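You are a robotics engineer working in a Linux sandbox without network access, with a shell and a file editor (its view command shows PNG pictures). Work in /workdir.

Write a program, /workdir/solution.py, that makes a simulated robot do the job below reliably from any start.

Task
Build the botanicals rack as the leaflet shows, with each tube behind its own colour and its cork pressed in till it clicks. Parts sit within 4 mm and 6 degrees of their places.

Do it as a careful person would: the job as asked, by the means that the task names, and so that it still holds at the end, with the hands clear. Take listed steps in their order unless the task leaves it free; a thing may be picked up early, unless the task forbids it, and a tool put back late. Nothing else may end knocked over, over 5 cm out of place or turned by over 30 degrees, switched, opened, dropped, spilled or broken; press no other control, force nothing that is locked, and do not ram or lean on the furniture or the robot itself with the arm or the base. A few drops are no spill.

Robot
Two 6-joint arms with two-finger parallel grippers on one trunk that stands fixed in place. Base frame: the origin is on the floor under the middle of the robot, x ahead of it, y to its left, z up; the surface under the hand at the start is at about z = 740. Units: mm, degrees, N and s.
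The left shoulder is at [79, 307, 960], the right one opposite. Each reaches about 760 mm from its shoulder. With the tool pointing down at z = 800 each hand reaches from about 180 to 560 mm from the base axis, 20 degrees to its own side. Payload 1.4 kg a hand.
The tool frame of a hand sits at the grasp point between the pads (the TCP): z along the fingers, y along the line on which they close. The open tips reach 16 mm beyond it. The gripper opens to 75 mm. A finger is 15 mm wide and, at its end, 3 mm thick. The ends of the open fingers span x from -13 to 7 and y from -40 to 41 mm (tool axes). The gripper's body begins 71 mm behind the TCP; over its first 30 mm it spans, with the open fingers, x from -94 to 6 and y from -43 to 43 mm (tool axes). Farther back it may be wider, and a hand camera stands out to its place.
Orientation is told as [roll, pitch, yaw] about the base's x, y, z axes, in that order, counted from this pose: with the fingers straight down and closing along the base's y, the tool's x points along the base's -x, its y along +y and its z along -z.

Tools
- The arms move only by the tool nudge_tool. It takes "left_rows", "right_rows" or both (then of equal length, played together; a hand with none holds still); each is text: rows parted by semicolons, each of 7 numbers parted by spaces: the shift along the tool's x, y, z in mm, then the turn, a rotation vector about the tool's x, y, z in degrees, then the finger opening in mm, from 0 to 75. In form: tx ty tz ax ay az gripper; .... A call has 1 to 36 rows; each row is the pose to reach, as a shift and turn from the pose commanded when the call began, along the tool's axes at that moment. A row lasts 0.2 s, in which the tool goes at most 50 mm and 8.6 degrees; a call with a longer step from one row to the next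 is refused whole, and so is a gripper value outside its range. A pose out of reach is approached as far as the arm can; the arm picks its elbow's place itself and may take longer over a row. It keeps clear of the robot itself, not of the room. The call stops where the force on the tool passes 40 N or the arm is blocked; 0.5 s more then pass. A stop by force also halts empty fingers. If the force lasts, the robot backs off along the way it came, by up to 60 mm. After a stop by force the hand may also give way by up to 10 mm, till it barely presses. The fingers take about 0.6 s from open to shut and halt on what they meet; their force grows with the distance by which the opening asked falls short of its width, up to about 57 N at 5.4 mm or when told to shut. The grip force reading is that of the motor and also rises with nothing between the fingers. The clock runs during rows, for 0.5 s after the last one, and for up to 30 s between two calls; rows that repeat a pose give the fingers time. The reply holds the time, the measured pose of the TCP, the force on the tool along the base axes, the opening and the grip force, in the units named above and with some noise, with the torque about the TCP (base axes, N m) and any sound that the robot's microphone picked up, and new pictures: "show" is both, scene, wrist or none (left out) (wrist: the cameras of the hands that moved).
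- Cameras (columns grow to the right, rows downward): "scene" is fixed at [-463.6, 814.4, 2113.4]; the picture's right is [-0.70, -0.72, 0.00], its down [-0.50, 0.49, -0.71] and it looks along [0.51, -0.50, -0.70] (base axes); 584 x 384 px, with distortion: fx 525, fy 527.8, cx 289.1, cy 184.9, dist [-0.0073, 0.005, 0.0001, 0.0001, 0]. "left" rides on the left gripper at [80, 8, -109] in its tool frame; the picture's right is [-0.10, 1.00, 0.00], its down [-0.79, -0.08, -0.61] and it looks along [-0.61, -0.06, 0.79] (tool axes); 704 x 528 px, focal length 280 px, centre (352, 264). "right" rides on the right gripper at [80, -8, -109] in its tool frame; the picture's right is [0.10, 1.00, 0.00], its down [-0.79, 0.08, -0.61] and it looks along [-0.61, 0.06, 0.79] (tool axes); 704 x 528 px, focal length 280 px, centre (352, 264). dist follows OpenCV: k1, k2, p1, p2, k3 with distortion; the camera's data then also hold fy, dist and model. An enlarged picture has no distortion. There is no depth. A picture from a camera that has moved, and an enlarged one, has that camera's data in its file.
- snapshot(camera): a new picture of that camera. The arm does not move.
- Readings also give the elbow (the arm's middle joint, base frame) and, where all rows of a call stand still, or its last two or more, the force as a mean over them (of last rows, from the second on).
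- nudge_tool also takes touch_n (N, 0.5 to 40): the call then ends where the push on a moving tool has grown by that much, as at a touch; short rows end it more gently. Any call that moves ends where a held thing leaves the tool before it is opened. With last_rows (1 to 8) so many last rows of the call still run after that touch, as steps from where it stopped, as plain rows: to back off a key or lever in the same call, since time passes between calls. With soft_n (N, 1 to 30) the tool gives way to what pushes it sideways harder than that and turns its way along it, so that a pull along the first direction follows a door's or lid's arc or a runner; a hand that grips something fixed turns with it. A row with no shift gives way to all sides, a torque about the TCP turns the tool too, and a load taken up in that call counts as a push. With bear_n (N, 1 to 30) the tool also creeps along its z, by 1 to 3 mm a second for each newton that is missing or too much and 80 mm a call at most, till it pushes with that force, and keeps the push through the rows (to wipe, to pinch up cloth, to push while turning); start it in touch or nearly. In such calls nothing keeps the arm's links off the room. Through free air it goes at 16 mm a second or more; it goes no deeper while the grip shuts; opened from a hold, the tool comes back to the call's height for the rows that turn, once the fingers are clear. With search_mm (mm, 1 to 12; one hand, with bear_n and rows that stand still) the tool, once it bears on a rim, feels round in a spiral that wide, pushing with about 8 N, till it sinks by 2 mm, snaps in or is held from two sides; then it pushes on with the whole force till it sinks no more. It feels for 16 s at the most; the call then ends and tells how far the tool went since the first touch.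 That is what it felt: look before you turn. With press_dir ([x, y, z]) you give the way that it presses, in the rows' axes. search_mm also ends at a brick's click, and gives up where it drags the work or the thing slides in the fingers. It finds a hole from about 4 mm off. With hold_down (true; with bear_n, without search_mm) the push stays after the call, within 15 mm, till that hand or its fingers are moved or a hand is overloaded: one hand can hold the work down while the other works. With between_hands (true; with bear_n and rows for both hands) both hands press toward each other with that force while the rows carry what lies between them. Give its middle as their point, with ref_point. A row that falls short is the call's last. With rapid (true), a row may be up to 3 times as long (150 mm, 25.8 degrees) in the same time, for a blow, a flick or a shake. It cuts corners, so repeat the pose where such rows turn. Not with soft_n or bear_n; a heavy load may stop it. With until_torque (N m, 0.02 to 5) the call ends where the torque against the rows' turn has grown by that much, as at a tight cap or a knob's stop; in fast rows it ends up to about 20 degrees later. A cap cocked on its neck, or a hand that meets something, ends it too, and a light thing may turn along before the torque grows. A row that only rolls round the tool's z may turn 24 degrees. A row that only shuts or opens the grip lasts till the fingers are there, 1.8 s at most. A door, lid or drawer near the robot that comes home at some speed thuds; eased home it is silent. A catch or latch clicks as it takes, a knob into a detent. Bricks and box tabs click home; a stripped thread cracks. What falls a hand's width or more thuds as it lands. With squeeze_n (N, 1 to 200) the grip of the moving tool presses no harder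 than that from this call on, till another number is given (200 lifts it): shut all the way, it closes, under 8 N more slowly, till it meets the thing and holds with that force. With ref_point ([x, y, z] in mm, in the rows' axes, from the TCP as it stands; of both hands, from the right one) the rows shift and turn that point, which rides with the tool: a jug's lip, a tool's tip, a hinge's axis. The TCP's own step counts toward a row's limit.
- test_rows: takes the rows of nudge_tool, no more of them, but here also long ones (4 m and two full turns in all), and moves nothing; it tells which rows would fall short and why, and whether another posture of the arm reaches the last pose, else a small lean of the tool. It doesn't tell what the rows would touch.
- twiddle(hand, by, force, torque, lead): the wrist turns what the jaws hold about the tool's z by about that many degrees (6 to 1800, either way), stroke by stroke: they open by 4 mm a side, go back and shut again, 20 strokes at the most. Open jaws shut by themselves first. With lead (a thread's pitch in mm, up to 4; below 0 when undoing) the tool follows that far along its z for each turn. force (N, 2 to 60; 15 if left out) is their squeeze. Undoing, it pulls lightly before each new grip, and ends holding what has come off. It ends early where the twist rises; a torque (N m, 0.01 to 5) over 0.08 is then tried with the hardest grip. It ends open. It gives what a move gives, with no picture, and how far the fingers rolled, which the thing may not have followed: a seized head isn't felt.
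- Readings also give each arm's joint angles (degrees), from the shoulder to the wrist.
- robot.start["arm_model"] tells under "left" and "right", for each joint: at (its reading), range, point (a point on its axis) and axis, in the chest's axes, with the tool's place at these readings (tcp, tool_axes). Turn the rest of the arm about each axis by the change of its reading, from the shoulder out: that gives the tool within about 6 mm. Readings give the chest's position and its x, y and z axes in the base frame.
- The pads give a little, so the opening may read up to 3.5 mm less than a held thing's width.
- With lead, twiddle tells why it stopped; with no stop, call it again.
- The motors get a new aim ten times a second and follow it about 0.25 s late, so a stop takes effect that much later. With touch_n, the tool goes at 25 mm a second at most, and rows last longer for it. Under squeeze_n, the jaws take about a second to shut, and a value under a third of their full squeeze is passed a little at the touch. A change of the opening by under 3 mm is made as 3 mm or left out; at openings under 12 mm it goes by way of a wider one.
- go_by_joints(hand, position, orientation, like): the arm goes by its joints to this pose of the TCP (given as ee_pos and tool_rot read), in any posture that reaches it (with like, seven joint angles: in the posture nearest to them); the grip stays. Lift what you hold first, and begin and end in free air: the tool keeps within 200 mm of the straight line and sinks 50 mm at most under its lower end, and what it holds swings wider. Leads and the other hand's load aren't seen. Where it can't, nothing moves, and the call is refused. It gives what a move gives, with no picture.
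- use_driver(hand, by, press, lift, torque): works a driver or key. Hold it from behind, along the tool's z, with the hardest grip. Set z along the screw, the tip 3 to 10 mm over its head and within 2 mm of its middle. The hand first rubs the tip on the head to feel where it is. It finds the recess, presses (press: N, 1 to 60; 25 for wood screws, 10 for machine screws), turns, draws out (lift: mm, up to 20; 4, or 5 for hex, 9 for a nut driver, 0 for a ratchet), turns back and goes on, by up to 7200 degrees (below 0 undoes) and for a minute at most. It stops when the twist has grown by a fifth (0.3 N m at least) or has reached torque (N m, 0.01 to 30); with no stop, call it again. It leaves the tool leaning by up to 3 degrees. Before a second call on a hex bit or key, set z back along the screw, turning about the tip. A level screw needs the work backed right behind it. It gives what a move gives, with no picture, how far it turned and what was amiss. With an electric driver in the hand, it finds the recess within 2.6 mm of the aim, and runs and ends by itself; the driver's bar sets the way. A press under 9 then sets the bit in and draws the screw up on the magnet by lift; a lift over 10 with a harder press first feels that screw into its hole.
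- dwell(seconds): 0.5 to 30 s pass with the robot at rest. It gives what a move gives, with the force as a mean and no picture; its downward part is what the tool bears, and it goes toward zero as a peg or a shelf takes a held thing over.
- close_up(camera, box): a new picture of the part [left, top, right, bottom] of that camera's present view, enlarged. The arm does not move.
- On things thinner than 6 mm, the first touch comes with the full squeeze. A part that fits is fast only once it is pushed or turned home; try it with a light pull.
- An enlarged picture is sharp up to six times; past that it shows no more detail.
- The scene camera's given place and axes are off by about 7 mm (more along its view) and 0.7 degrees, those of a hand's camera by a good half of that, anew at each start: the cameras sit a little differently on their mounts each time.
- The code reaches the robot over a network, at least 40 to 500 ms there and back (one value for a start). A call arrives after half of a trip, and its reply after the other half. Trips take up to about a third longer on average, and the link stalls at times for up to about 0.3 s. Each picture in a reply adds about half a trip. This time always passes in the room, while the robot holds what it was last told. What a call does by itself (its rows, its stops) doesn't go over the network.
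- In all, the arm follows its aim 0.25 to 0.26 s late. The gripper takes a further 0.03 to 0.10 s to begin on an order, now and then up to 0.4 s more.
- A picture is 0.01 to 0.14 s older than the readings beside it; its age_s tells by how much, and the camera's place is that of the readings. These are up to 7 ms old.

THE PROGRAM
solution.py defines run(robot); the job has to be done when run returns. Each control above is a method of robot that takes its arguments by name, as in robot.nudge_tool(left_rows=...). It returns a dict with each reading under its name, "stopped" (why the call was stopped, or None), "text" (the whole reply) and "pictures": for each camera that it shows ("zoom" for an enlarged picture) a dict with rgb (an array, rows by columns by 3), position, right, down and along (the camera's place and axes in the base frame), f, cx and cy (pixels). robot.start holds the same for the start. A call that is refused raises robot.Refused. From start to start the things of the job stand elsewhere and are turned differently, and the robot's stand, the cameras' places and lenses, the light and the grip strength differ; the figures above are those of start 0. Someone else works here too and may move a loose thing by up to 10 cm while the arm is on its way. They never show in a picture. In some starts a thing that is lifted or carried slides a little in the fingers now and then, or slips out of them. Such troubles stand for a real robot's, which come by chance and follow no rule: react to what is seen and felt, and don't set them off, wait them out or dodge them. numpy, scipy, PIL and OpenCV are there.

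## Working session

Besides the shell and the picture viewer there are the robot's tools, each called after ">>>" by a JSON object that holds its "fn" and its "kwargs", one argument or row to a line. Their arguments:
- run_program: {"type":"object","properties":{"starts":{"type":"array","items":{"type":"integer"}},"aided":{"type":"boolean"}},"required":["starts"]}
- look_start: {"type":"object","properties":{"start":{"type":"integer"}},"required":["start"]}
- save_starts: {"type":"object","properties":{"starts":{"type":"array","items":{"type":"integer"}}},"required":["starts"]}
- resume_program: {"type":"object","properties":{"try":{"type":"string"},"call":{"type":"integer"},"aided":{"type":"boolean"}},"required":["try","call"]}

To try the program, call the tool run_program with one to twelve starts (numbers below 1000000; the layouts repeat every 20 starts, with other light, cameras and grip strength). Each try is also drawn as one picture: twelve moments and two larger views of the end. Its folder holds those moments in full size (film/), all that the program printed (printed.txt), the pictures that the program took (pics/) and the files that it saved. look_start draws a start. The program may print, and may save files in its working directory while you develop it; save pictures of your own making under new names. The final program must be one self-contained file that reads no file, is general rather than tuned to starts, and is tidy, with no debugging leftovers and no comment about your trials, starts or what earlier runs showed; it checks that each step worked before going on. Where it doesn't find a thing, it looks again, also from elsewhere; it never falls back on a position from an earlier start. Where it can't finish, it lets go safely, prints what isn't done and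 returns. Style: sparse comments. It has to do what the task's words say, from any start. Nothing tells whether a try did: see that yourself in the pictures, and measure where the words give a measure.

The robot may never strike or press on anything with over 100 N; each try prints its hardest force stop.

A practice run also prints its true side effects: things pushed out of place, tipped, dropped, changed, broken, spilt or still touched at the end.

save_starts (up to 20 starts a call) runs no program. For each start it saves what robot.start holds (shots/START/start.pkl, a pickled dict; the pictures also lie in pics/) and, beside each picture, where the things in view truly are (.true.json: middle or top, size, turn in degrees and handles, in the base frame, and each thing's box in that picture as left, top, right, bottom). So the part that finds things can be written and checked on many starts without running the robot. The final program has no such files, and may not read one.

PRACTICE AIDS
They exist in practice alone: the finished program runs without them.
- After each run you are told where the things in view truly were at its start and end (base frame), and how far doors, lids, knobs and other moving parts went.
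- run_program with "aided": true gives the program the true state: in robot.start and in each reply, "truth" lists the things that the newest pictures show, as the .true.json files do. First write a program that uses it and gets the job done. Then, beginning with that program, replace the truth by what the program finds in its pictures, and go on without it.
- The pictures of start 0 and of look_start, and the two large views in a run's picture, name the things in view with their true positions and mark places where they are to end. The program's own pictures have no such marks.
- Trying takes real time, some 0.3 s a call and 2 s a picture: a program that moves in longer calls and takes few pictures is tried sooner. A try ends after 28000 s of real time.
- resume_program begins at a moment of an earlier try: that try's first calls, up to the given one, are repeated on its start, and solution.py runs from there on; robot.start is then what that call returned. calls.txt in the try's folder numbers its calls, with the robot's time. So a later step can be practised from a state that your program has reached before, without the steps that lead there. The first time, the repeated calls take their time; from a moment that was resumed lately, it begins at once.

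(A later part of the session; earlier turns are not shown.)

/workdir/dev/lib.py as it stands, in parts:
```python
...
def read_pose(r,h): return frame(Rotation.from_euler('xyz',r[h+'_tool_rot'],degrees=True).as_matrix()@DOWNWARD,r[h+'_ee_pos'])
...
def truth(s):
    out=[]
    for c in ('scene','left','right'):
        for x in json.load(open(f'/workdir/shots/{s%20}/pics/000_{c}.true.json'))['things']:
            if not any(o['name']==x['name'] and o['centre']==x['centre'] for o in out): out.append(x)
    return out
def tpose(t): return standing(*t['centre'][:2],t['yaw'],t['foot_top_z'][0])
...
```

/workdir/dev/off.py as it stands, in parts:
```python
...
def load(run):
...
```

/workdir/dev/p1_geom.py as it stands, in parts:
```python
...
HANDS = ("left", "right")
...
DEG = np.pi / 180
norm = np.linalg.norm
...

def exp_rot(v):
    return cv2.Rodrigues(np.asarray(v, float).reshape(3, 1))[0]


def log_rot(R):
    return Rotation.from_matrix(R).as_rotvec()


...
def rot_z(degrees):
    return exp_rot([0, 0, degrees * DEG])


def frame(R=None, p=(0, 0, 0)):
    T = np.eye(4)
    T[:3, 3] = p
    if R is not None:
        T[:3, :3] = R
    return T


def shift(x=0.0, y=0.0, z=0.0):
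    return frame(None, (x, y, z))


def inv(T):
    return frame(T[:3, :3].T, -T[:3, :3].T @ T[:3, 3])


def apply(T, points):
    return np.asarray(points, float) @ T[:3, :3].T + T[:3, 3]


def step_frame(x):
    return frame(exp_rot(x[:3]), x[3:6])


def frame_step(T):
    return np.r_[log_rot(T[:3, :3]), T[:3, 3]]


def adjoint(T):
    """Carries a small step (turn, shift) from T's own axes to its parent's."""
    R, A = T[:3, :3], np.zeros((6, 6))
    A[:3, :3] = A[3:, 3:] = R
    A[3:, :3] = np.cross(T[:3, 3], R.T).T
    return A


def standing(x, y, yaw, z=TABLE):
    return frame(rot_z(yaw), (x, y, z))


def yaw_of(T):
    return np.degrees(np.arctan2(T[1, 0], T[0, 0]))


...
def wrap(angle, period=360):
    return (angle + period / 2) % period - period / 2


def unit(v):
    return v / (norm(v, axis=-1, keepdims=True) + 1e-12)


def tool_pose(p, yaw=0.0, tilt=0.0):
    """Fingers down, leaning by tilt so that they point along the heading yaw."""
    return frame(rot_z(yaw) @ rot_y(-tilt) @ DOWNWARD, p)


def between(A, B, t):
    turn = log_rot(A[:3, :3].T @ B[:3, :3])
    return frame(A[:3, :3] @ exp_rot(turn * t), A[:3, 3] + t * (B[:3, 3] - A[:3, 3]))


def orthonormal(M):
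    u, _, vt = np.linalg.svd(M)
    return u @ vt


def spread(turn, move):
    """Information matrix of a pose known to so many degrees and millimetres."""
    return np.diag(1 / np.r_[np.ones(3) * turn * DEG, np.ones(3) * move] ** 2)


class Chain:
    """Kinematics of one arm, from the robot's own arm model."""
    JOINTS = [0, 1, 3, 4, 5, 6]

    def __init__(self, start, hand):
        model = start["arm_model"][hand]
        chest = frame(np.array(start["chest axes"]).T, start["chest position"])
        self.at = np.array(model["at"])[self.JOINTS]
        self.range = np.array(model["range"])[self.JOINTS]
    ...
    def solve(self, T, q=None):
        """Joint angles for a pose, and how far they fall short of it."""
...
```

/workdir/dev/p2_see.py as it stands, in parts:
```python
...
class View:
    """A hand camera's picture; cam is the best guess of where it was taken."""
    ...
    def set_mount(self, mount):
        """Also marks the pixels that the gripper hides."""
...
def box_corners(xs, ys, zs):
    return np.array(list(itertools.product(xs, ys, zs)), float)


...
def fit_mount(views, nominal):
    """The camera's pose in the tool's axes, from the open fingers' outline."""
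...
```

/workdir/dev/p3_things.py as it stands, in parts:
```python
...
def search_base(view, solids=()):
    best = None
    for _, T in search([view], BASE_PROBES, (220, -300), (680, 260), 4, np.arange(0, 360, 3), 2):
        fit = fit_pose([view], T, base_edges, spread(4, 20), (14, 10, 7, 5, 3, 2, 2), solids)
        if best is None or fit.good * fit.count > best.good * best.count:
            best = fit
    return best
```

```bash
cd /workdir; cat > /tmp/t15.py <<'E'
import sys,time; sys.path.insert(0,'/workdir/dev')
from lib import *
L=pickle.load(open('runs/007_start0/log.pkl','rb')); st=L[0][2]
print(st['arm_model']['left'])
K=Chain(st,'left')
for n,k,r in L[1:126]:
    C=k['cmd']['left']; T=read_pose(r,'left'); qc,_=K.solve(C); qr,_=K.solve(T,qc)
    print(n[-3:],r['time'],C[:3,3],T[:3,3],T[:3,3]-C[:3,3],qr-qc,r['left_contact_force'])
E
python3 /tmp/t15.py | sed 's/  */ /g'
```

```text
{'at': [-21.53, 5.8, 0.0, 103.03, 71.26, 90.92, -21.4], 'range': [[-148.0, 173.0], [-88.0, 118.0], [0.0, 0.0], [2.0, 175.0], [-88.0, 88.0], [2.0, 178.0], [-118.0, 118.0]], 'point': [[60.0, 300.0, -40.9], [78.6, 307.3, 0.0], [78.6, 307.3, 0.0], [103.4, 317.1, 262.6], [337.2, 409.3, 240.3], [373.8, 423.8, 166.3], [336.8, 409.8, 131.0]], 'axis': [[0.0, 0.0, -1.0], [-0.367, 0.9302, 0.0], [0.0, 0.0, 0.0], [-0.367, 0.9302, 0.0], [-0.367, 0.9302, 0.0], [0.9302, 0.367, -0.0016], [0.0073, -0.0144, 0.9999]], 'slides': [False, False, False, False, False, False, False], 'tcp': [291.8, 411.6, 0.4], 'tool_axes': [[-1.0, -0.0023, 0.0073], [-0.0022, 0.9999, 0.0144], [-0.0073, 0.0144, -0.9999]]}
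:go 3.2 [450. 150. 930.] [448.8 151.5 925.4] [-1.2 1.5 -4.6] [ 0.01 0.5 0.2 0.1 0.32 -0.17] [-1.3, 0.7, 0.3]
:s1 4.1 [450. 150.5 930. ] [449.6 151.3 926.3] [-0.4 0.8 -3.7] [ 0.07 0.52 0.01 0.08 0.35 -0.12] [-1.3, 0.9, 0.0]
:s1 4.9 [450. 151. 930.] [449.8 151.8 926.4] [-0.2 0.8 -3.6] [ 0.06 0.56 -0.07 0.12 0.38 -0.04] [0.0, 0.4, 0.2]
:s1 5.8 [450. 151.5 930. ] [449.8 151.8 926.3] [-0.2 0.3 -3.7] [ 0.13 0.6 -0.1 0.11 0.4 0.03] [0.4, 0.3, -0.5]
:s1 6.6 [450. 152. 930.] [449.8 151.8 926.3] [-0.2 -0.2 -3.7] [ 0.2 0.64 -0.16 0.13 0.42 0.09] [-0.6, -0.3, -0.3]
:s1 7.5 [450. 152.5 930. ] [450.1 152.4 926.3] [ 0.1 -0.1 -3.7] [ 0.17 0.69 -0.24 0.15 0.42 0.06] [-0.1, 0.2, 0.1]
:s1 8.3 [450. 153. 930.] [450.1 152.4 926.2] [ 0.1 -0.6 -3.8] [ 0.23 0.73 -0.27 0.14 0.44 0.13] [-0.2, 0.7, 0.4]
:s1 9.1 [450. 153.5 930. ] [450.1 153.2 926.2] [ 0.1 -0.3 -3.8] [ 0.2 0.71 -0.24 0.13 0.46 0.19] [1.2, -0.9, -1.0]
:s1 10.0 [450. 154. 930.] [450.4 154.2 926.2] [ 0.4 0.2 -3.8] [ 0.12 0.73 -0.27 0.14 0.43 0.11] [-0.3, -0.6, -0.8]
:s1 10.8 [450. 154.5 930. ] [450.4 154.4 926.1] [ 0.4 -0.1 -3.9] [ 0.16 0.76 -0.28 0.13 0.45 0.15] [0.6, 0.5, 2.2]
:s1 11.7 [450. 155. 930.] [450.3 154.3 926.2] [ 0.3 -0.7 -3.8] [ 0.24 0.78 -0.34 0.16 0.48 0.23] [0.9, -0.7, -0.7]
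:s1 12.5 [450. 154.5 930. ] [450.3 154.3 926.2] [ 0.3 -0.2 -3.8] [ 0.18 0.74 -0.28 0.14 0.45 0.16] [0.9, -0.2, -0.5]
:s1 13.3 [450. 154. 930.] [450.3 154.3 926.2] [ 0.3 0.3 -3.8] [ 0.11 0.71 -0.23 0.13 0.43 0.1 ] [0.4, -0.5, 0.8]
:s1 14.2 [450. 153.5 930. ] [449.5 154.4 924.8] [-0.5 0.9 -5.2] [0.07 0.71 0.04 0.05 0.41 0.06] [0.5, 0.2, 0.5]
:s1 15.0 [450. 153. 930.] [449.5 154.3 924.6] [-0.5 1.3 -5.4] [ 0.01 0.69 0.13 -0.01 0.4 0.01] [-0.6, 0.6, -0.2]
:s1 15.8 [450. 152.5 930. ] [449.3 153.4 924.7] [-0.7 0.9 -5.3] [0.11 0.68 0.12 0.01 0.5 0.01] [0.6, 0.2, -0.1]
:s1 16.7 [450. 152. 930.] [449.4 153.7 924.6] [-0.6 1.7 -5.4] [-0.04 0.64 0.2 -0.03 0.34 -0.13] [-0.8, -0.5, 0.1]
:s1 17.5 [450. 151.5 930. ] [448.8 152.5 924.6] [-1.2 1. -5.4] [ 0.12 0.57 0.3 -0.06 0.46 -0.07] [0.9, 0.1, 0.2]
:s1 18.4 [450. 151. 930.] [449. 153. 924.6] [-1. 2. -5.4] [-0.06 0.53 0.35 -0.08 0.3 -0.25] [0.7, 0.2, 0.1]
:s1 19.2 [450. 150.5 930. ] [449.1 153.4 925. ] [-0.9 2.9 -5. ] [-0.18 0.46 0.35 -0.01 0.32 -0.17] [2.8, -1.9, 0.6]
:s1 20.1 [450. 150. 930.] [449.1 152.2 925. ] [-0.9 2.2 -5. ] [-0.09 0.52 0.27 0.01 0.29 -0.27] [-1.1, -0.2, 0.1]
:s1 20.9 [450. 149.5 930. ] [449.1 152.2 925. ] [-0.9 2.7 -5. ] [-0.16 0.48 0.33 -0. 0.26 -0.34] [-0.4, 1.0, -1.1]
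:s1 21.8 [450. 149. 930.] [450. 151.6 926. ] [ 0. 2.6 -4. ] [-0.19 0.46 0.16 -0.01 0.25 -0.37] [-1.6, 1.0, 0.1]
:s1 22.6 [450. 148.5 930. ] [450.2 150.5 925.8] [ 0.2 2. -4.2] [-0.12 0.47 0.21 -0.17 0.28 -0.3 ] [-1.3, -0.1, 0.3]
:s1 23.4 [450. 148. 930.] [449.9 149.7 926. ] [-0.1 1.7 -4. ] [-0.07 0.42 0.23 -0.14 0.3 -0.25] [-0.1, 0.2, 0.4]
:s1 24.3 [450. 147.5 930. ] [449.4 149. 926.1] [-0.6 1.5 -3.9] [-0.06 0.33 0.34 -0.16 0.2 -0.24] [-1.2, 0.5, 0.5]
:s1 25.1 [450. 147. 930.] [449.9 147.8 926. ] [-0.1 0.8 -4. ] [ 0.01 0.49 0.12 -0.11 0.22 -0.18] [-2.7, 0.5, -1.9]
:s1 25.9 [450. 146.5 930. ] [450.1 147.8 926.2] [ 0.1 1.3 -3.8] [-0.07 0.4 0.23 -0.23 0.2 -0.25] [-0.7, 0.6, 0.9]
:s1 26.8 [450. 146. 930.] [450.1 147.8 926.2] [ 0.1 1.8 -3.8] [-0.13 0.36 0.29 -0.24 0.18 -0.31] [-0.3, 0.5, -1.5]
:s1 27.6 [450. 145.5 930. ] [449.8 146.1 925.3] [-0.2 0.6 -4.7] [ 0.04 0.51 0.26 -0.26 0.23 -0.15] [-3.7, 1.8, -1.7]
:s1 28.5 [450. 145. 930.] [449.9 146.2 925.6] [-0.1 1.2 -4.4] [-0.08 0.38 0.4 -0.37 0.09 -0.26] [-0.6, 0.9, 0.4]
:s1 29.3 [450. 145.5 930. ] [449.9 146.2 925.6] [-0.1 0.7 -4.4] [-0.02 0.42 0.34 -0.35 0.12 -0.2 ] [-0.9, -0.2, -0.1]
:s1 30.2 [450. 146. 930.] [449.9 146.2 925.6] [-0.1 0.2 -4.4] [ 0.05 0.46 0.28 -0.34 0.14 -0.14] [-0.9, 0.2, 0.2]
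:s1 31.0 [450. 146.5 930. ] [450.1 146.6 925.6] [ 0.1 0.1 -4.4] [ 0.05 0.51 0.21 -0.32 0.14 -0.14] [-1.8, 1.5, 0.1]
:s1 31.8 [450. 147. 930.] [450.2 147.1 926. ] [ 0.2 0.1 -4. ] [ 0.05 0.52 0.1 -0.22 0.17 -0.04] [-0.3, -0.1, -0.1]
:s1 32.7 [450. 147.5 930. ] [450.2 147.1 926. ] [ 0.2 -0.4 -4. ] [ 0.12 0.56 0.05 -0.2 0.2 0.02] [0.2, 0.7, 0.3]
:s1 33.5 [450. 148. 930.] [450.2 147.7 925.6] [ 0.2 -0.3 -4.4] [ 0.1 0.66 -0.01 -0.14 0.19 0.01] [0.4, -0.4, -0.5]
:s1 34.3 [450. 148.5 930. ] [450.2 147.7 925.6] [ 0.2 -0.8 -4.4] [ 0.17 0.7 -0.07 -0.12 0.21 0.07] [1.1, -0.4, -0.9]
:s1 35.2 [450. 149. 930.] [450.5 148.5 925.7] [ 0.5 -0.5 -4.3] [ 0.16 0.74 -0.15 -0.08 0.34 0.15] [0.3, 0.7, -0.1]
:s1 36.0 [450. 149.5 930. ] [450.5 148.5 925.7] [ 0.5 -1. -4.3] [ 0.23 0.78 -0.21 -0.06 0.37 0.22] [0.2, 0.2, 0.1]
:s1 36.9 [450. 150. 930.] [450.6 149.4 925.1] [ 0.6 -0.6 -4.9] [ 0.17 0.87 -0.22 -0.04 0.35 0.16] [-0.2, -0.5, 0.3]
:s0 37.7 [450.5 150. 930. ] [450.8 149.8 924.9] [ 0.3 -0.2 -5.1] [ 0.13 0.78 -0.05 -0.13 0.33 0.12] [-2.3, 0.9, -1.5]
:s0 38.5 [451. 150. 930.] [450.7 149.7 925.1] [-0.3 -0.3 -4.9] [ 0.17 0.66 0.08 -0.13 0.35 0.17] [-0.4, -1.1, -0.3]
:s0 39.4 [451.5 150. 930. ] [451. 149.6 925.4] [-0.5 -0.4 -4.6] [ 0.2 0.52 0.22 -0.24 0.36 0.19] [-1.4, 0.2, -1.0]
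:s0 40.2 [452. 150. 930.] [451. 149.6 925.2] [-1. -0.4 -4.8] [ 0.22 0.42 0.41 -0.32 0.37 0.21] [-0.7, 0.1, -0.3]
:s0 41.0 [452.5 150. 930. ] [452.6 149.4 925. ] [ 0.1 -0.6 -5. ] [ 0.19 0.68 0.09 -0.26 0.36 0.18] [-1.9, 1.0, -0.4]
:s0 41.9 [453. 150. 930.] [452.6 149.3 925.2] [-0.4 -0.7 -4.8] [ 0.23 0.57 0.19 -0.26 0.37 0.22] [-1.7, -0.2, -0.2]
:s0 42.7 [453.5 150. 930. ] [452.5 149.9 925.3] [-1. -0.1 -4.7] [ 0.18 0.4 0.42 -0.31 0.35 0.17] [-1.3, 0.5, -0.2]
:s0 43.6 [454. 150. 930.] [452.8 150.1 925.7] [-1.2 0.1 -4.3] [ 0.17 0.33 0.43 -0.25 0.35 0.16] [-1.7, 0.7, -1.2]
:s0 44.4 [454.5 150. 930. ] [452.7 150.1 925.3] [-1.8 0.1 -4.7] [ 0.2 0.21 0.69 -0.39 0.36 0.19] [-1.6, 0.8, 0.2]
:s0 45.2 [455. 150. 930.] [454.4 150.2 924.8] [-0.6 0.2 -5.2] [ 0.12 0.47 0.43 -0.39 0.34 0.12] [-1.9, 0.4, 0.1]
:s0 46.1 [454.5 150. 930. ] [454. 150.1 924.8] [-0.5 0.1 -5.2] [ 0.17 0.59 0.24 -0.22 0.45 0.16] [-0.9, 0.0, -0.9]
:s0 46.9 [454. 150. 930.] [454. 150.1 924.8] [ 0. 0.1 -5.2] [ 0.15 0.7 0.09 -0.18 0.44 0.14] [-0.4, 0.0, 0.1]
:s0 47.8 [453.5 150. 930. ] [454. 149.7 925. ] [ 0.5 -0.3 -5. ] [ 0.18 0.74 0. -0.23 0.45 0.17] [0.9, -0.9, 1.2]
:s0 48.6 [453. 150. 930.] [454. 149.7 924.9] [ 1. -0.3 -5.1] [ 0.15 0.94 -0.28 -0.05 0.44 0.14] [0.5, 0.4, 0.9]
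:s0 49.4 [452.5 150. 930. ] [453.3 149.8 924.4] [ 0.8 -0.2 -5.6] [ 0.15 0.99 -0.26 -0.03 0.44 0.14] [2.3, -2.4, 0.5]
:s0 50.3 [452. 150. 930.] [453. 149.7 924.1] [ 1. -0.3 -5.9] [ 0.14 1.16 -0.44 0.1 0.4 0.05] [1.0, -0.2, -0.5]
:s0 51.1 [451.5 150. 930. ] [452.4 149.8 923.4] [ 0.9 -0.2 -6.6] [ 0.13 1.24 -0.42 0.09 0.4 0.04] [0.8, 0.8, 0.5]
:s0 52.0 [451. 150. 930.] [451.6 150.2 923.5] [ 0.6 0.2 -6.5] [ 0.1 1.24 -0.45 0.22 0.38 0. ] [0.7, 0.0, 0.4]
:s0 52.8 [450.5 150. 930. ] [450.6 150.3 923.4] [ 0.1 0.3 -6.6] [ 0.11 1.13 -0.26 0.14 0.39 0.01] [1.5, -0.2, 0.1]
:s0 53.6 [450. 150. 930.] [450.6 150.3 923.3] [ 0.6 0.3 -6.7] [ 0.08 1.24 -0.39 0.17 0.38 -0.01] [0.7, -1.2, 0.5]
:s0 54.5 [449.5 150. 930. ] [449.5 150.8 923.3] [ 0. 0.8 -6.7] [ 0.05 1.16 -0.3 0.25 0.36 -0.04] [1.1, -0.4, 0.4]
:s0 55.3 [449. 150. 930.] [449.1 150.7 923. ] [ 0.1 0.7 -7. ] [ 0.05 1.2 -0.29 0.19 0.36 -0.04] [1.7, -1.1, -0.8]
:s0 56.1 [448.5 150. 930. ] [448.8 150.8 922.8] [ 0.3 0.8 -7.2] [ 0.03 1.24 -0.3 0.16 0.36 -0.06] [1.8, -0.2, 0.8]
:s0 57.0 [448. 150. 930.] [448.3 150.7 923.4] [ 0.3 0.7 -6.6] [ 0. 1.13 -0.26 0.14 0.25 -0.08] [1.0, -1.5, 1.2]
:s0 57.8 [447.5 150. 930. ] [448.2 150.4 923.5] [ 0.7 0.4 -6.5] [ 0.06 1.24 -0.44 0.21 0.37 -0.03] [1.5, 0.1, 0.4]
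:s0 58.7 [447. 150. 930.] [447.2 150.3 923.7] [ 0.2 0.3 -6.3] [ 0.06 1.23 -0.48 0.36 0.23 -0.13] [1.0, 0.0, 0.1]
:s0 59.5 [446.5 150. 930. ] [446.2 150.4 923.8] [-0.3 0.4 -6.2] [ 0.07 1.11 -0.33 0.33 0.24 -0.11] [1.6, 0.2, 0.2]
:s0 60.4 [446. 150. 930.] [445.6 150.7 923.6] [-0.4 0.7 -6.4] [ 0.03 1.17 -0.38 0.42 0.22 -0.15] [1.8, -0.3, 0.7]
:s0 61.2 [445.5 150. 930. ] [445.6 150.7 923.6] [ 0.1 0.7 -6.4] [ 0.01 1.27 -0.52 0.46 0.21 -0.17] [1.1, -0.9, 1.0]
:s0 62.0 [445. 150. 930.] [445.1 151. 923.8] [ 0.1 1. -6.2] [-0.03 1.15 -0.38 0.33 0.2 -0.21] [2.4, -0.6, 0.0]
:s0 62.9 [445.5 150. 930. ] [445.1 151.1 923.5] [-0.4 1.1 -6.5] [-0.02 1.14 -0.31 0.38 0.2 -0.2 ] [0.8, -0.1, -0.4]
:s0 63.7 [446. 150. 930.] [445.1 151.1 923.5] [-0.9 1.1 -6.5] [ 0.01 1.03 -0.16 0.34 0.25 -0.08] [0.8, 0.0, 0.3]
:s0 64.5 [446.5 150. 930. ] [445.1 151.1 923.5] [-1.4 1.1 -6.5] [ 0.04 0.93 -0.02 0.29 0.25 -0.05] [-0.2, 0.2, -0.6]
:s0 65.4 [447. 150. 930.] [445.1 151.1 923.5] [-1.9 1.1 -6.5] [ 0.06 0.83 0.13 0.25 0.26 -0.03] [-0.3, -0.2, -0.5]
:s0 66.2 [447.5 150. 930. ] [447.3 151.4 925.5] [-0.2 1.4 -4.5] [-0.06 0.63 0.03 0.05 0.27 -0.05] [1.5, -0.9, 0.4]
:s0 67.1 [448. 150. 930.] [447.3 150.5 925.5] [-0.7 0.5 -4.5] [ 0.08 0.69 -0.07 0.19 0.28 -0.01] [-0.2, 0.2, 0.1]
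:s0 67.9 [448.5 150. 930. ] [447.7 150.4 926. ] [-0.8 0.4 -4. ] [ 0.1 0.57 -0. 0.14 0.29 0.01] [0.1, 0.5, 0.7]
:s0 68.7 [449. 150. 930.] [447.7 150.5 926. ] [-1.3 0.5 -4. ] [0.12 0.45 0.16 0.1 0.29 0.02] [-0.6, 0.7, -0.3]
:s0 69.6 [449.5 150. 930. ] [448.3 150.8 925.8] [-1.2 0.8 -4.2] [0.07 0.46 0.2 0.05 0.31 0.07] [-0.7, 0.6, -0.9]
:s0 70.4 [450. 150. 930.] [448.3 150.8 925.8] [-1.7 0.8 -4.2] [0.1 0.35 0.35 0.01 0.32 0.1 ] [-1.4, -0.5, -1.0]
:s2 71.3 [450. 150. 930.5] [449.7 149.8 926.8] [-0.3 -0.2 -3.7] [ 0.16 0.52 0.02 -0.03 0.31 0.06] [-1.0, -0.5, -0.1]
:s2 72.1 [450. 150. 931.] [449.8 149.9 926.8] [-0.2 -0.1 -4.2] [ 0.14 0.55 0.09 -0.14 0.3 0.04] [-0.3, 0.9, -1.1]
:s2 72.9 [450. 150. 931.5] [449.9 150.1 926.8] [-0.1 0.1 -4.7] [ 0.11 0.57 0.18 -0.24 0.33 0.11] [-0.8, 0.2, -0.4]
:s2 73.8 [450. 150. 932.] [450. 150.1 927.3] [ 0. 0.1 -4.7] [ 0.11 0.59 0.16 -0.24 0.33 0.1 ] [-0.7, -0.2, 0.1]
:s2 74.6 [450. 150. 932.5] [450.2 150.2 928.5] [ 0.2 0.2 -4. ] [ 0.08 0.6 -0.02 -0.07 0.32 0.08] [-1.0, 0.7, 0.1]
:s2 75.5 [450. 150. 933.] [449.9 149.8 928.5] [-0.1 -0.2 -4.5] [ 0.15 0.58 0.12 -0.19 0.31 0.05] [0.1, 0.5, -0.9]
:s2 76.3 [450. 150. 933.5] [450.2 150. 929.9] [ 0.2 0. -3.6] [ 0.11 0.6 -0.12 0.02 0.29 0.01] [-1.4, 0.5, -0.1]
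:s2 77.2 [450. 150. 934.] [450.2 149.9 930. ] [ 0.2 -0.1 -4. ] [ 0.12 0.62 -0.05 -0.06 0.3 0.02] [-1.2, 0.2, -0.4]
:s2 78.0 [450. 150. 934.5] [450.3 149.5 931.1] [ 0.3 -0.5 -3.4] [ 0.17 0.57 -0.1 -0.06 0.32 0.07] [1.7, -0.5, 1.0]
:s2 78.8 [450. 150. 935.] [450.4 149.8 930.9] [ 0.4 -0.2 -4.1] [ 0.13 0.67 -0.1 -0.06 0.33 0.12] [-0.1, 0.1, -0.6]
:s2 79.7 [450. 150. 934.5] [450.4 149.8 930.9] [ 0.4 -0.2 -3.6] [ 0.13 0.66 -0.2 0.05 0.33 0.12] [0.0, 0.1, 1.2]
:s2 80.5 [450. 150. 934.] [450.4 149.8 930.9] [ 0.4 -0.2 -3.1] [ 0.13 0.65 -0.3 0.16 0.33 0.12] [0.4, -0.4, 0.3]
:s2 81.4 [450. 150. 933.5] [450.5 150.3 930.5] [ 0.5 0.3 -3. ] [ 0.06 0.54 -0.14 0.01 0.31 0.05] [0.6, -0.7, 0.6]
:s2 82.2 [450. 150. 933.] [450.5 150.3 930.5] [ 0.5 0.3 -2.5] [ 0.06 0.52 -0.24 0.12 0.31 0.05] [1.5, 0.2, 0.5]
:s2 83.0 [450. 150. 932.5] [449.7 150.1 929.2] [-0.3 0.1 -3.3] [ 0.12 0.58 -0.17 0.2 0.33 0.12] [-0.4, 0.4, 1.5]
:s2 83.9 [450. 150. 932.] [450. 150.1 929.1] [ 0. 0.1 -2.9] [ 0.11 0.54 -0.19 0.15 0.33 0.1 ] [0.4, 0.4, 0.3]
:s2 84.7 [450. 150. 931.5] [450. 150.1 929.1] [ 0. 0.1 -2.4] [ 0.11 0.53 -0.28 0.26 0.33 0.1 ] [0.5, -0.1, -0.9]
:s2 85.6 [450. 150. 931.] [449.8 149.7 928.4] [-0.2 -0.3 -2.6] [ 0.17 0.52 -0.23 0.22 0.31 0.06] [-0.1, -0.6, 0.2]
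:s2 86.4 [450. 150. 930.5] [449.8 150.4 928.2] [-0.2 0.4 -2.3] [ 0.08 0.46 -0.21 0.26 0.32 0.07] [0.5, 0.1, 1.0]
:s2 87.2 [450. 150. 930.] [450.3 150.5 927.7] [ 0.3 0.5 -2.3] [ 0.04 0.46 -0.2 0.14 0.31 0.04] [0.2, 0.1, 0.6]
:s2 88.1 [450. 150. 929.5] [450. 150.5 927.2] [ 0. 0.5 -2.3] [ 0.05 0.49 -0.26 0.27 0.31 0.05] [0.2, -0.9, 0.7]
:s2 88.9 [450. 150. 929.] [450.2 150.3 927. ] [ 0.2 0.3 -2. ] [ 0.07 0.45 -0.25 0.21 0.32 0.07] [-0.7, -0.6, 0.1]
:s2 89.8 [450. 150. 928.5] [450. 150.5 926.1] [ 0. 0.5 -2.4] [ 0.05 0.5 -0.24 0.25 0.31 0.05] [-0.1, 0.4, 0.9]
:s2 90.6 [450. 150. 928.] [450. 150.5 926.1] [ 0. 0.5 -1.9] [ 0.05 0.48 -0.34 0.36 0.31 0.05] [-0.1, 0.4, 0.6]
:s2 91.5 [450. 150. 927.5] [449.6 150.6 924.9] [-0.4 0.6 -2.6] [ 0.06 0.41 -0.08 0.17 0.35 0.16] [1.4, -0.8, 0.4]
:s2 92.3 [450. 150. 927.] [449.9 150.1 924.5] [-0.1 0.1 -2.5] [ 0.11 0.42 -0.1 0.08 0.33 0.11] [0.3, 0.0, 1.6]
:s2 93.1 [450. 150. 926.5] [449.4 150.9 922.2] [-0.6 0.9 -4.3] [ 0.03 0.49 0.18 -0.07 0.3 0.03] [-4.0, 1.2, -1.8]
:s2 94.0 [450. 150. 926.] [449.2 150.4 922.3] [-0.8 0.4 -3.7] [0.11 0.47 0.07 0.06 0.33 0.1 ] [-0.6, 0.1, 0.0]
:s2 94.8 [450. 150. 925.5] [449.3 150.6 922.2] [-0.7 0.6 -3.3] [ 0.08 0.38 0.14 -0.01 0.32 0.07] [-0.1, 0.5, 0.2]
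:s2 95.7 [450. 150. 925.] [449.3 150.6 922.2] [-0.7 0.6 -2.8] [0.08 0.36 0.04 0.1 0.32 0.07] [-0.9, 0.1, 1.3]
:s2 96.5 [450. 150. 925.5] [449.3 150.6 922.2] [-0.7 0.6 -3.3] [ 0.08 0.38 0.14 -0.01 0.32 0.07] [-0.7, -0.5, 0.0]
:s2 97.3 [450. 150. 926.] [449.3 150.6 922.2] [-0.7 0.6 -3.8] [ 0.08 0.39 0.23 -0.11 0.32 0.07] [-0.3, 1.1, 0.1]
:s2 98.2 [450. 150. 926.5] [449.3 150.6 922.5] [-0.7 0.6 -4. ] [ 0.08 0.4 0.27 -0.16 0.32 0.07] [-0.7, 1.4, -0.1]
:s2 99.0 [450. 150. 927.] [449.1 150.1 922.5] [-0.9 0.1 -4.5] [ 0.15 0.41 0.37 -0.27 0.31 0.05] [0.5, 0.5, -0.7]
:s2 99.9 [450. 150. 927.5] [449.3 150.2 922.6] [-0.7 0.2 -4.9] [ 0.13 0.45 0.4 -0.34 0.3 0.03] [-1.4, 0.1, -0.8]
:s2 100.7 [450. 150. 928.] [449.5 150.3 923.2] [-0.5 0.3 -4.8] [ 0.11 0.48 0.33 -0.3 0.33 0.1 ] [-0.8, -0.2, -0.5]
:s2 101.6 [450. 150. 928.5] [450. 150.1 924.4] [ 0. 0.1 -4.1] [ 0.11 0.49 0.18 -0.26 0.33 0.1 ] [-1.4, 0.8, -0.7]
:s2 102.4 [450. 150. 929.] [450. 150. 924.3] [ 0. 0. -4.7] [ 0.12 0.51 0.28 -0.38 0.33 0.12] [-1.4, 0.2, 0.0]
:s2 103.2 [450. 150. 929.5] [450. 150. 924.3] [ 0. 0. -5.2] [ 0.12 0.52 0.38 -0.49 0.33 0.12] [-0.1, 0.1, 0.7]
:s2 104.1 [450. 150. 930.] [449.2 149.8 924.3] [-0.8 -0.2 -5.7] [ 0.18 0.57 0.39 -0.36 0.32 0.08] [-1.4, 0.3, -1.2]
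ll: 105.7 [450. 150. 930.] [449.5 150.5 924.5] [-0.5 0.5 -5.5] [ 0.08 0.57 0.35 -0.31 0.32 0.08] [-0.2, -0.3, -0.8]
ll: 107.3 [450. 150. 930.] [449.5 150.5 924.5] [-0.5 0.5 -5.5] [ 0.08 0.57 0.35 -0.31 0.32 0.08] [-0.2, 0.8, 0.9]
ll: 109.0 [450. 150. 930.] [449.5 150.5 924.5] [-0.5 0.5 -5.5] [ 0.08 0.57 0.35 -0.31 0.32 0.08] [-0.7, 0.4, -0.2]
ol: 112.0 [ 260. 420. 1000.] [260.1 417.6 998.2] [ 0.1 -2.4 -1.8] [ 0.98 -0. 0.52 -0.27 0.89 1.18] [2.3, 0.2, 0.5]
```

```bash
cd /workdir; python3 - <<'E'
s=open('dev/p1_geom.py').read()
i=s.index('class Chain:')
s=s[:i]+'''def angle_about(axis, u, v):
    u, v = u - axis * (axis @ u), v - axis * (axis @ v)
    return np.arctan2(axis @ cross(u, v), u @ v)


def screw(point, axis, turn):
    R = exp_rot(axis * turn)
    return frame(R, point - R @ point)


class Chain:
    """Kinematics of one arm, from the robot's own arm model."""
    JOINTS = [0, 1, 3, 4, 5, 6]

    def __init__(self, start, hand):
        model = start["arm_model"][hand]
        chest = frame(np.array(start["chest axes"]).T, start["chest position"])
        self.at = np.array(model["at"])[self.JOINTS]
        self.range = np.array(model["range"])[self.JOINTS]
        self.points = P = apply(chest, np.array(model["point"])[self.JOINTS])
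        self.axes = A = unit(np.array(model["axis"])[self.JOINTS] @ chest[:3, :3].T)
        self.home = frame(orthonormal(chest[:3, :3] @ np.array(model["tool_axes"]).T),
                          apply(chest, model["tcp"]))
        self.wrist = P[5] + A[5] * (A[5] @ (P[4] - P[5]))

    def forward(self, q):
        """The tool's pose, and each joint's point and axis."""
        T, points, axes = np.eye(4), [], []
        for point, axis, turn in zip(self.points, self.axes, (q - self.at) * DEG):
            points.append(apply(T, point))
            axes.append(T[:3, :3] @ axis)
            T = T @ screw(point, axis, turn)
        return T @ self.home, np.array(points), np.array(axes)

    def solve(self, T):
        """Joint angles for a pose, and the degrees left to the nearest limit (below 0: out of reach)."""
        P, A, M = self.points, self.axes, T @ inv(self.home)
        swing = angle_about(A[0], self.wrist - P[0], apply(M, self.wrist) - P[0])
        M = screw(P[0], A[0], -swing) @ M
        pitch = angle_about(A[1], A[5], M[:3, :3] @ A[5])
        R = exp_rot(A[1] * pitch)
        upper, fore = P[2] - P[1], P[3] - P[2]
        span = apply(M, self.wrist) - R @ (self.wrist - P[3]) - P[1]
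        cos = (span @ span - upper @ upper - fore @ fore) / (2 * norm(upper) * norm(fore))
        bent = angle_about(A[1], upper, fore)
        elbow = np.sign(bent) * np.arccos(np.clip(cos, -1, 1)) - bent
        shoulder = angle_about(A[1], upper + exp_rot(A[1] * elbow) @ fore, span)
        R = R.T @ M[:3, :3]
        lean = angle_about(A[4], A[5], R @ A[5])
        roll = angle_about(A[5], A[4], exp_rot(-A[4] * lean) @ R @ A[4])
        turns = [swing, shoulder, elbow, pitch - shoulder - elbow, lean, roll]
        q = self.at + np.degrees(turns)
        q[[3, 5]] = wrap(q[[3, 5]])
        room = np.minimum(q - self.range[:, 0], self.range[:, 1] - q) - [0, 0, 12, 0, 25, 0]
        return q, room.min() - 50 * max(cos - 1, 0)
'''
s=s.replace('''def exp_rot(v):''','''def cross(a, b):
    return np.array([a[1] * b[2] - a[2] * b[1], a[2] * b[0] - a[0] * b[2], a[0] * b[1] - a[1] * b[0]])


def exp_rot(v):''')
open('dev/p1_geom.py','w').write(s)
E
cat > /tmp/t16.py <<'E'
import sys,time; sys.path.insert(0,'/workdir/dev')
from lib import *
st=pickle.load(open('/workdir/shots/0/start.pkl','rb'))
rng=np.random.default_rng(0)
for h in HANDS:
    K=Chain(st,h); print(K.range.T,K.axes); e=[]
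    t=time.time()
    for i in range(200):
        q=rng.uniform([-60,-20,20,-60,40,-110],[60,70,140,85,140,110]); T=K.forward(q)[0]; q2,m=K.solve(T); e.append(abs(q2-q).max())
    print(np.percentile(e,[50,90,100]),(time.time()-t)/200)
K={h:Chain(st,h) for h in HANDS}
for s in range(20):
    tr=truth(s); g=lambda n:[tpose(t) for t in tr if n in t['name']]
    B=g('base')[0]; R=g('rail')[0]; res=[]
    for h in HANDS:
      for off in (0,20,-20,40,-40,60,-60,80,-80):
        for tilt in (0,10,-10,20,30,40):
            G=tool_pose((off,0,14),0,tilt)
            a=max(min(K[h].solve(shift(z=z)@R@frame(rot_z(f))@G)[1] for z in (0,60)) for f in (0,180))
            b=max(min(K[h].solve(shift(z=z)@B@frame(rot_z(f))@G)[1] for z in (85,115)) for f in (0,180))
            res.append((min(a,b,8)-abs(off)/10-abs(tilt)/10,h,off,tilt,round(a),round(b)))
    print(s,B[:2,3],round(yaw_of(B)),R[:2,3],round(yaw_of(R)),[max(r for r in res if r[1]==h)[1:] for h in HANDS])
E
python3 /tmp/t16.py
```

```text
[[-148.  -88.    2.  -88.    2. -118.]
 [ 173.  118.  175.   88.  178.  118.]] [[ 0.    0.   -1.  ]
 [-0.37  0.93  0.  ]
 [-0.37  0.93  0.  ]
 [-0.37  0.93  0.  ]
 [ 0.93  0.37 -0.  ]
 [ 0.01 -0.01  1.  ]]
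[  0.     0.01 180.01] 0.00022309064865112306
[[-148.  -88.    2.  -88.    2. -118.]
 [ 173.  118.  175.   88.  178.  118.]] [[ 0.    0.    1.  ]
 [ 0.74  0.67  0.  ]
 [ 0.74  0.67  0.  ]
 [ 0.74  0.67  0.  ]
 [-0.67  0.74 -0.01]
 [-0.   -0.01 -1.  ]]
[  0.     0.01 207.38] 0.00022495746612548827
0 [469. -28.] -102 [ 324. -119.] 94 [('left', 0, 20, 47, 12), ('right', 0, 10, 41, 17)]
1 [406. -49.] -96 [278. -20.] -92 [('left', 0, 10, 49, 16), ('right', 0, 0, 41, 20)]
2 [478.  29.] 71 [ 322. -136.] -93 [('left', 0, 10, 24, 10), ('right', 0, 20, 32, 25)]
3 [ 424. -121.] 89 [ 273. -135.] 71 [('left', 0, 30, 41, 31), ('right', 0, 0, 37, 25)]
4 [ 413. -100.] -70 [ 259. -154.] -89 [('left', 0, 20, 48, 28), ('right', 0, 0, 29, 27)]
5 [465.  38.] -84 [326.  18.] -80 [('left', 0, 10, 49, 19), ('right', 0, 20, 47, 15)]
6 [494. -12.] -122 [322.  11.] 92 [('left', 0, 0, 36, -12), ('right', 0, 20, 49, 32)]
7 [366. -41.] -95 [231. -35.] -94 [('left', 0, 0, 38, 12), ('right', 0, 0, 45, 24)]
8 [482. -58.] -92 [343. -44.] -95 [('left', 0, 30, 41, 24), ('right', 0, 10, 49, 17)]
9 [500.  30.] 74 [335. -46.] -89 [('left', 0, -10, 9, 12), ('right', 0, 30, 39, 38)]
10 [470. -48.] -85 [330. -15.] -88 [('left', 0, 20, 50, 15), ('right', 0, 10, 47, 18)]
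11 [460. -34.] -81 [317.   7.] 87 [('left', 0, 20, 49, 26), ('right', 0, 0, 34, 8)]
12 [426.   6.] -103 [269.  11.] -91 [('left', 0, 0, 41, 12), ('right', 0, 10, 50, 22)]
13 [499.   6.] 89 [347. -22.] -82 [('left', 0, 20, 52, 14), ('right', 0, 20, 47, 9)]
14 [434.  -8.] -95 [320. -39.] -88 [('left', 0, 10, 43, 18), ('right', 0, 10, 50, 22)]
15 [494. -17.] -68 [ 324. -116.] 86 [('left', 0, 20, 46, 23), ('right', 0, -10, 37, 7)]
16 [505.  -3.] -90 [356.  15.] -90 [('left', 0, 30, 40, 27), ('right', 0, 30, 41, 28)]
17 [460. -48.] 86 [289. -88.] -84 [('left', 0, 20, 55, 16), ('right', 0, 0, 46, 8)]
18 [520. -49.] 91 [340. -57.] 78 [('left', 0, 40, 30, 26), ('right', 0, -10, 26, 8)]
19 [505.  13.] -85 [348.  10.] -100 [('left', 0, 20, 46, 17), ('right', 0, 30, 46, 20)]
```

```bash
cd /workdir; cat > dev/p4_robot.py <<'E'


# ------------------------------------------------------------- the arms

class Trouble(Exception):
    """A step did not work."""


class Calibration:
    """Where the arms truly are against their readings, learned from things on the table.

    Per arm: joint offsets, joint gains, a step of the whole arm, a shift of the tool.
    The last three states are the base's x, y and yaw, which tie both arms together."""
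    SIGMA = np.r_[0.8, 1.2, 1.2, 2.5, 2.5, 2.5, [0.3] * 6, 0.4, 0.8, 0.2, 7, 7, 7, 2, 2, 3]
    USUAL = np.array([0, 20, 90, 60, 90, 0])
    PIVOT = shift(400, 0, TABLE)
    WOBBLE = np.linalg.inv(spread(0.22, 0.9))

    def __init__(self, start):
        self.chains = {hand: Chain(start, hand) for hand in HANDS}
        self.span = {"left": slice(0, 21), "right": slice(21, 42)}
        self.x = np.zeros(45)
        self.P = np.diag(np.r_[self.SIGMA, self.SIGMA, 300, 300, 300] ** 2)

    def actual(self, hand, q, x=None):
        x = (self.x if x is None else x)[self.span[hand]]
        T = self.chains[hand].forward(q + x[:6] + x[6:12] * (q - self.USUAL) / 30)[0]
        whole = self.PIVOT @ step_frame(np.r_[x[12:15] * DEG, x[15:18]]) @ inv(self.PIVOT)
        return whole @ T @ shift(*x[18:])

    def reading(self, hand, T):
        """What the arm reads when its tool truly is at T."""
        chain, guess = self.chains[hand], T
        for _ in range(2):
            q = chain.solve(guess)[0]
            guess = chain.forward(q)[0] @ inv(self.actual(hand, q)) @ T
        return guess

    def forget_base(self, T):
        self.x[42:] = T[0, 3], T[1, 3], yaw_of(T)
        self.P[42:], self.P[:, 42:] = 0, 0
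        self.P[42:, 42:] = np.eye(3) * 300 ** 2

    def learn(self, view, fit, is_base=False):
        """Takes in a thing that stands on the table; False if it does not agree."""
        held = inv(view.cam @ inv(view.mount)) @ fit.T
        rows = list(range(6)) if is_base else [0, 1, 5]

        def miss(x):
            T = self.actual(view.hand, view.q, x) @ held
            level = standing(*x[42:]) if is_base else standing(T[0, 3], T[1, 3], yaw_of(T))
            return frame_step(inv(level) @ T)[rows]

        carry = adjoint(inv(held))
        noise = carry @ self.WOBBLE @ carry.T + 4 * np.linalg.inv(fit.info + spread(30, 100))
        x = self.x
        for _ in range(2):
            error = miss(x)
            H = np.zeros((len(rows), 45))
            for i in np.r_[self.span[view.hand], 42:45]:
                H[:, i] = (miss(x + 0.01 * np.eye(45)[i]) - error) / 0.01
            error = error + H @ (self.x - x)
            weight = np.linalg.inv(H @ self.P @ H.T + noise[np.ix_(rows, rows)])
            gain = self.P @ H.T @ weight
            x = self.x - gain @ error
        if error @ weight @ error > 10 * len(rows):
            return False
        self.x, self.P = x, self.P - gain @ H @ self.P
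        self.P = (self.P + self.P.T) / 2
        return True


def camera_pose(picture):
    axes = np.array([picture["right"], picture["down"], picture["along"]], float).T
    return frame(orthonormal(axes), picture["position"])


class Link:
    """The robot's controls and its latest readings."""

    def __init__(self, robot):
        self.robot, self.reply = robot, robot.start

    def call(self, name, **arguments):
        try:
            reply = getattr(self.robot, name)(**arguments)
        except self.robot.Refused as refusal:
            raise Trouble(f"the robot refused {name}: {refusal}")
        if "left_ee_pos" in reply:
            self.reply = reply
        return reply


class Arm:
    """One arm with its camera. Poses given to it and told by it are true ones."""

    def __init__(self, link, calibration, hand):
        self.link, self.calibration, self.hand = link, calibration, hand
        self.chain = calibration.chains[hand]
        self.axes = self.read()[:3, :3]
        self.opening = 75.0
        self.nominal = inv(self.read()) @ camera_pose(link.reply["pictures"][hand])
        self.mount = self.nominal

    def get(self, name):
        return np.array(self.link.reply[f"{self.hand}_{name}"], float)

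    def read(self):
        R = Rotation.from_euler("xyz", self.get("tool_rot"), degrees=True).as_matrix()
        return frame(R @ DOWNWARD, self.get("ee_pos"))

    def pose(self):
        return self.calibration.actual(self.hand, self.chain.solve(self.read())[0])

    def width(self):
        return float(self.get("gripper_width"))

    def room(self, T):
        return self.chain.solve(T)[1]

    def play(self, poses, **options):
        """Runs rows through these readings; the arm's present sag is carried along."""
        now, axes = self.read(), self.axes
        sag = now[:3, :3].T @ axes
        rows = [np.r_[axes.T @ (T[:3, 3] - now[:3, 3]), log_rot(axes.T @ T[:3, :3] @ sag) / DEG, self.opening]
                for T in poses]
        text = "; ".join(" ".join(f"{value:.3f}" for value in row) for row in rows)
        reply = self.link.call("nudge_tool", **{f"{self.hand}_rows": text}, **options)
        self.axes = self.read()[:3, :3] @ sag if reply["stopped"] else poses[-1][:3, :3] @ sag
        return reply

    def move(self, *targets, pace=30.0, rest=0, **options):
        """Goes through the targets on straight lines, pace millimetres a row at the most."""
        corners = [self.read()] + [self.calibration.reading(self.hand, T) for T in targets]
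        poses = []
        for A, B in zip(corners, corners[1:]):
            gap = frame_step(inv(A) @ B)
            length = max(norm(gap[3:]) / pace, norm(gap[:3]) / DEG / min(6.5, pace / 3))
            ease = min(length, 2)
            n = int(np.ceil(length + ease)) or 1
            speed = np.minimum(np.minimum(np.arange(n) + 0.5, n - 0.5 - np.arange(n)), max(ease, 0.5))
            poses += [between(A, B, t) for t in np.cumsum(speed) / speed.sum()]
        poses += poses[-1:] * rest
        while True:
            before = poses[35] if len(poses) > 36 else None
            reply = self.play(poses[:36], **options)
            if before is None or reply["stopped"]:
                return reply
            poses = [self.read() @ inv(before) @ T for T in poses[36:]]

    def grip(self, opening, **options):
        self.opening = float(opening)
        return self.play([self.read()] * 2, **options)

    def settle(self, T, within=1.0, turned=0.6, tries=4):
        """Corrects the pose until the readings agree with it."""
        for _ in range(tries):
            gap = frame_step(inv(self.pose()) @ T)
            if norm(gap[3:]) < within and norm(gap[:3]) < turned * DEG:
                return True
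            self.move(T, pace=15)
        return False

    def place_view(self, view):
        view.set_mount(self.mount)
        view.cam = self.calibration.actual(self.hand, view.q) @ self.mount
        return view

    def view_of(self, picture):
        tool = camera_pose(picture) @ inv(self.nominal)
        return self.place_view(View(picture, self.hand, self.chain.solve(tool)[0], tool, self.width()))

    def look(self):
        return self.view_of(self.link.call("snapshot", camera=self.hand)["pictures"][self.hand])

    def look_closely(self, points, border=14):
        """An enlarged picture of the part of the view that holds these points."""
        X = apply(inv(self.pose() @ self.mount), points)
        uv = np.clip(X[:, :2] / np.maximum(X[:, 2:], 20) * 280 + [352, 264], 0, [704, 528])
        half = np.clip(((uv.max(0) - uv.min(0)) / 2 + border) @ np.diag([1, 4 / 3]), 80, 352).max()
        half = np.array([4, 3]) * int(half / 4)
        middle = np.int32(np.clip((uv.max(0) + uv.min(0)) / 2, half, [704, 528] - half))
        box = [int(v) for v in np.r_[middle - half, middle + half]]
        return self.view_of(self.link.call("close_up", camera=self.hand, box=box)["pictures"]["zoom"])
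E
cat > dev/x5.py <<'E'
import pickle
LOG=[]
def keep(tag,v): LOG.append((tag,v.hand,v.rgb.astype('u1'),v.f,v.centre+.5,v.q,v.tool,v.width,v.cam,v.mount))
def run(robot):
    link=Link(robot); cal=Calibration(robot.start); arms={h:Arm(link,cal,h) for h in HANDS}
    tr=robot.start['truth']; tr=tr['things'] if isinstance(tr,dict) else tr
    g=lambda n:[standing(*t['centre'][:2],t['yaw'],t['foot_top_z'][0]) for t in tr if n in t['name']]
    park=lambda h: tool_pose((250,SIGN[h]*400,1000))
    for h in HANDS: arms[h].move(park(h),pace=45)
    first=True
    for h in HANDS:
        a=arms[h]; s=SIGN[h]; views=[]
        for x,y,z,yaw,tilt in ((400,380,1020,0,5),(430,230,1010,-20,10),(370,70,1000,-50,5),(400,-40,960,-15,25),(300,90,950,10,15)):
            a.move(tool_pose((x,s*y,z),s*yaw,tilt),pace=45,rest=1); views.append(a.look())
        a.mount=fit_mount(views,a.nominal)
        for v in views[::-1]:
            a.place_view(v); f=search_base(v); ok=None
            if f.good>.6 and f.count>100:
                if first: cal.forget_base(f.T); first=False
                ok=cal.learn(v,f,True)
            print(h,round(f.good,2),f.count,ok,end='; ')
        print(cal.x[42:].round(1))
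        for v in views: keep('survey',a.place_view(v))
        def see(tag,T,p,yaw,tilt,size):
            P=tool_pose(T[:3,3]+p,yaw,tilt)
            if a.room(P)<0: return
            a.move(shift(z=max(0,930-P[2,3]))@P,P,rest=1); keep(tag,a.look())
            keep(tag+'z',a.look_closely(apply(T,box_corners((-size[0],size[0]),(-size[1],size[1]),(0,size[2])))))
            if P[2,3]<930: a.move(shift(z=930-P[2,3])@P)
        if h=='left':
            for T in g('side'): see('side',T,(0,0,125),wrap(yaw_of(T)+90,180),5,(8,26,92)); see('side',T,(0,0,125),wrap(yaw_of(T)+90,180)-50,10,(8,26,92))
            for T in g('cork')[:3]: see('cork',T,(0,0,115),0,20,(14,14,26))
            T=g('rail')[0]; see('rail',T,(0,60,125),-60,0,(160,25,12)); see('rail',T,(30,0,150),0,0,(160,25,12))
            T=g('base')[0]; see('base',T@shift(140*np.sign(T[1,0])),(0,0,120),0,10,(30,30,24))
        else:
            for n in ('lemon','corian','pink','pestle'):
                for T in g(n)[:1]: see(n,T,(-10,0,170),0,35,(14,14,130))
            T=g('rail')[0]; see('rail',T,(0,-60,125),60,0,(160,25,12))
        a.move(shift(z=1000-a.pose()[2,3])@a.pose(),park(h),pace=45)
    pickle.dump((LOG,cal.x,tr),open('log.pkl','wb'))
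E
cat > dev/build.sh <<'E'
#!/bin/bash
cd /workdir; cat dev/p[1-9]_*.py $(for f in "$@"; do echo dev/$f.py; done) > solution.py; python3 -m py_compile solution.py && wc -l solution.py
E
chmod +x dev/build.sh; dev/build.sh x5
cat >> dev/lib.py <<'E'
def unpack(rec):
    tag,h,rgb,f,c,q,tool,w,cam,mount=rec[:10]
    v=View({'rgb':rgb,'f':f,'cx':c[0],'cy':c[1]},h,q,tool,w); v.set_mount(mount); v.cam=cam; v.tag=tag; return v
def loadx(run):
    L,*rest=pickle.load(open(glob.glob(f'/workdir/runs/{run}/log.pkl')[0],'rb')); return [unpack(r) for r in L],*rest
E
```

```text
732 solution.py
```

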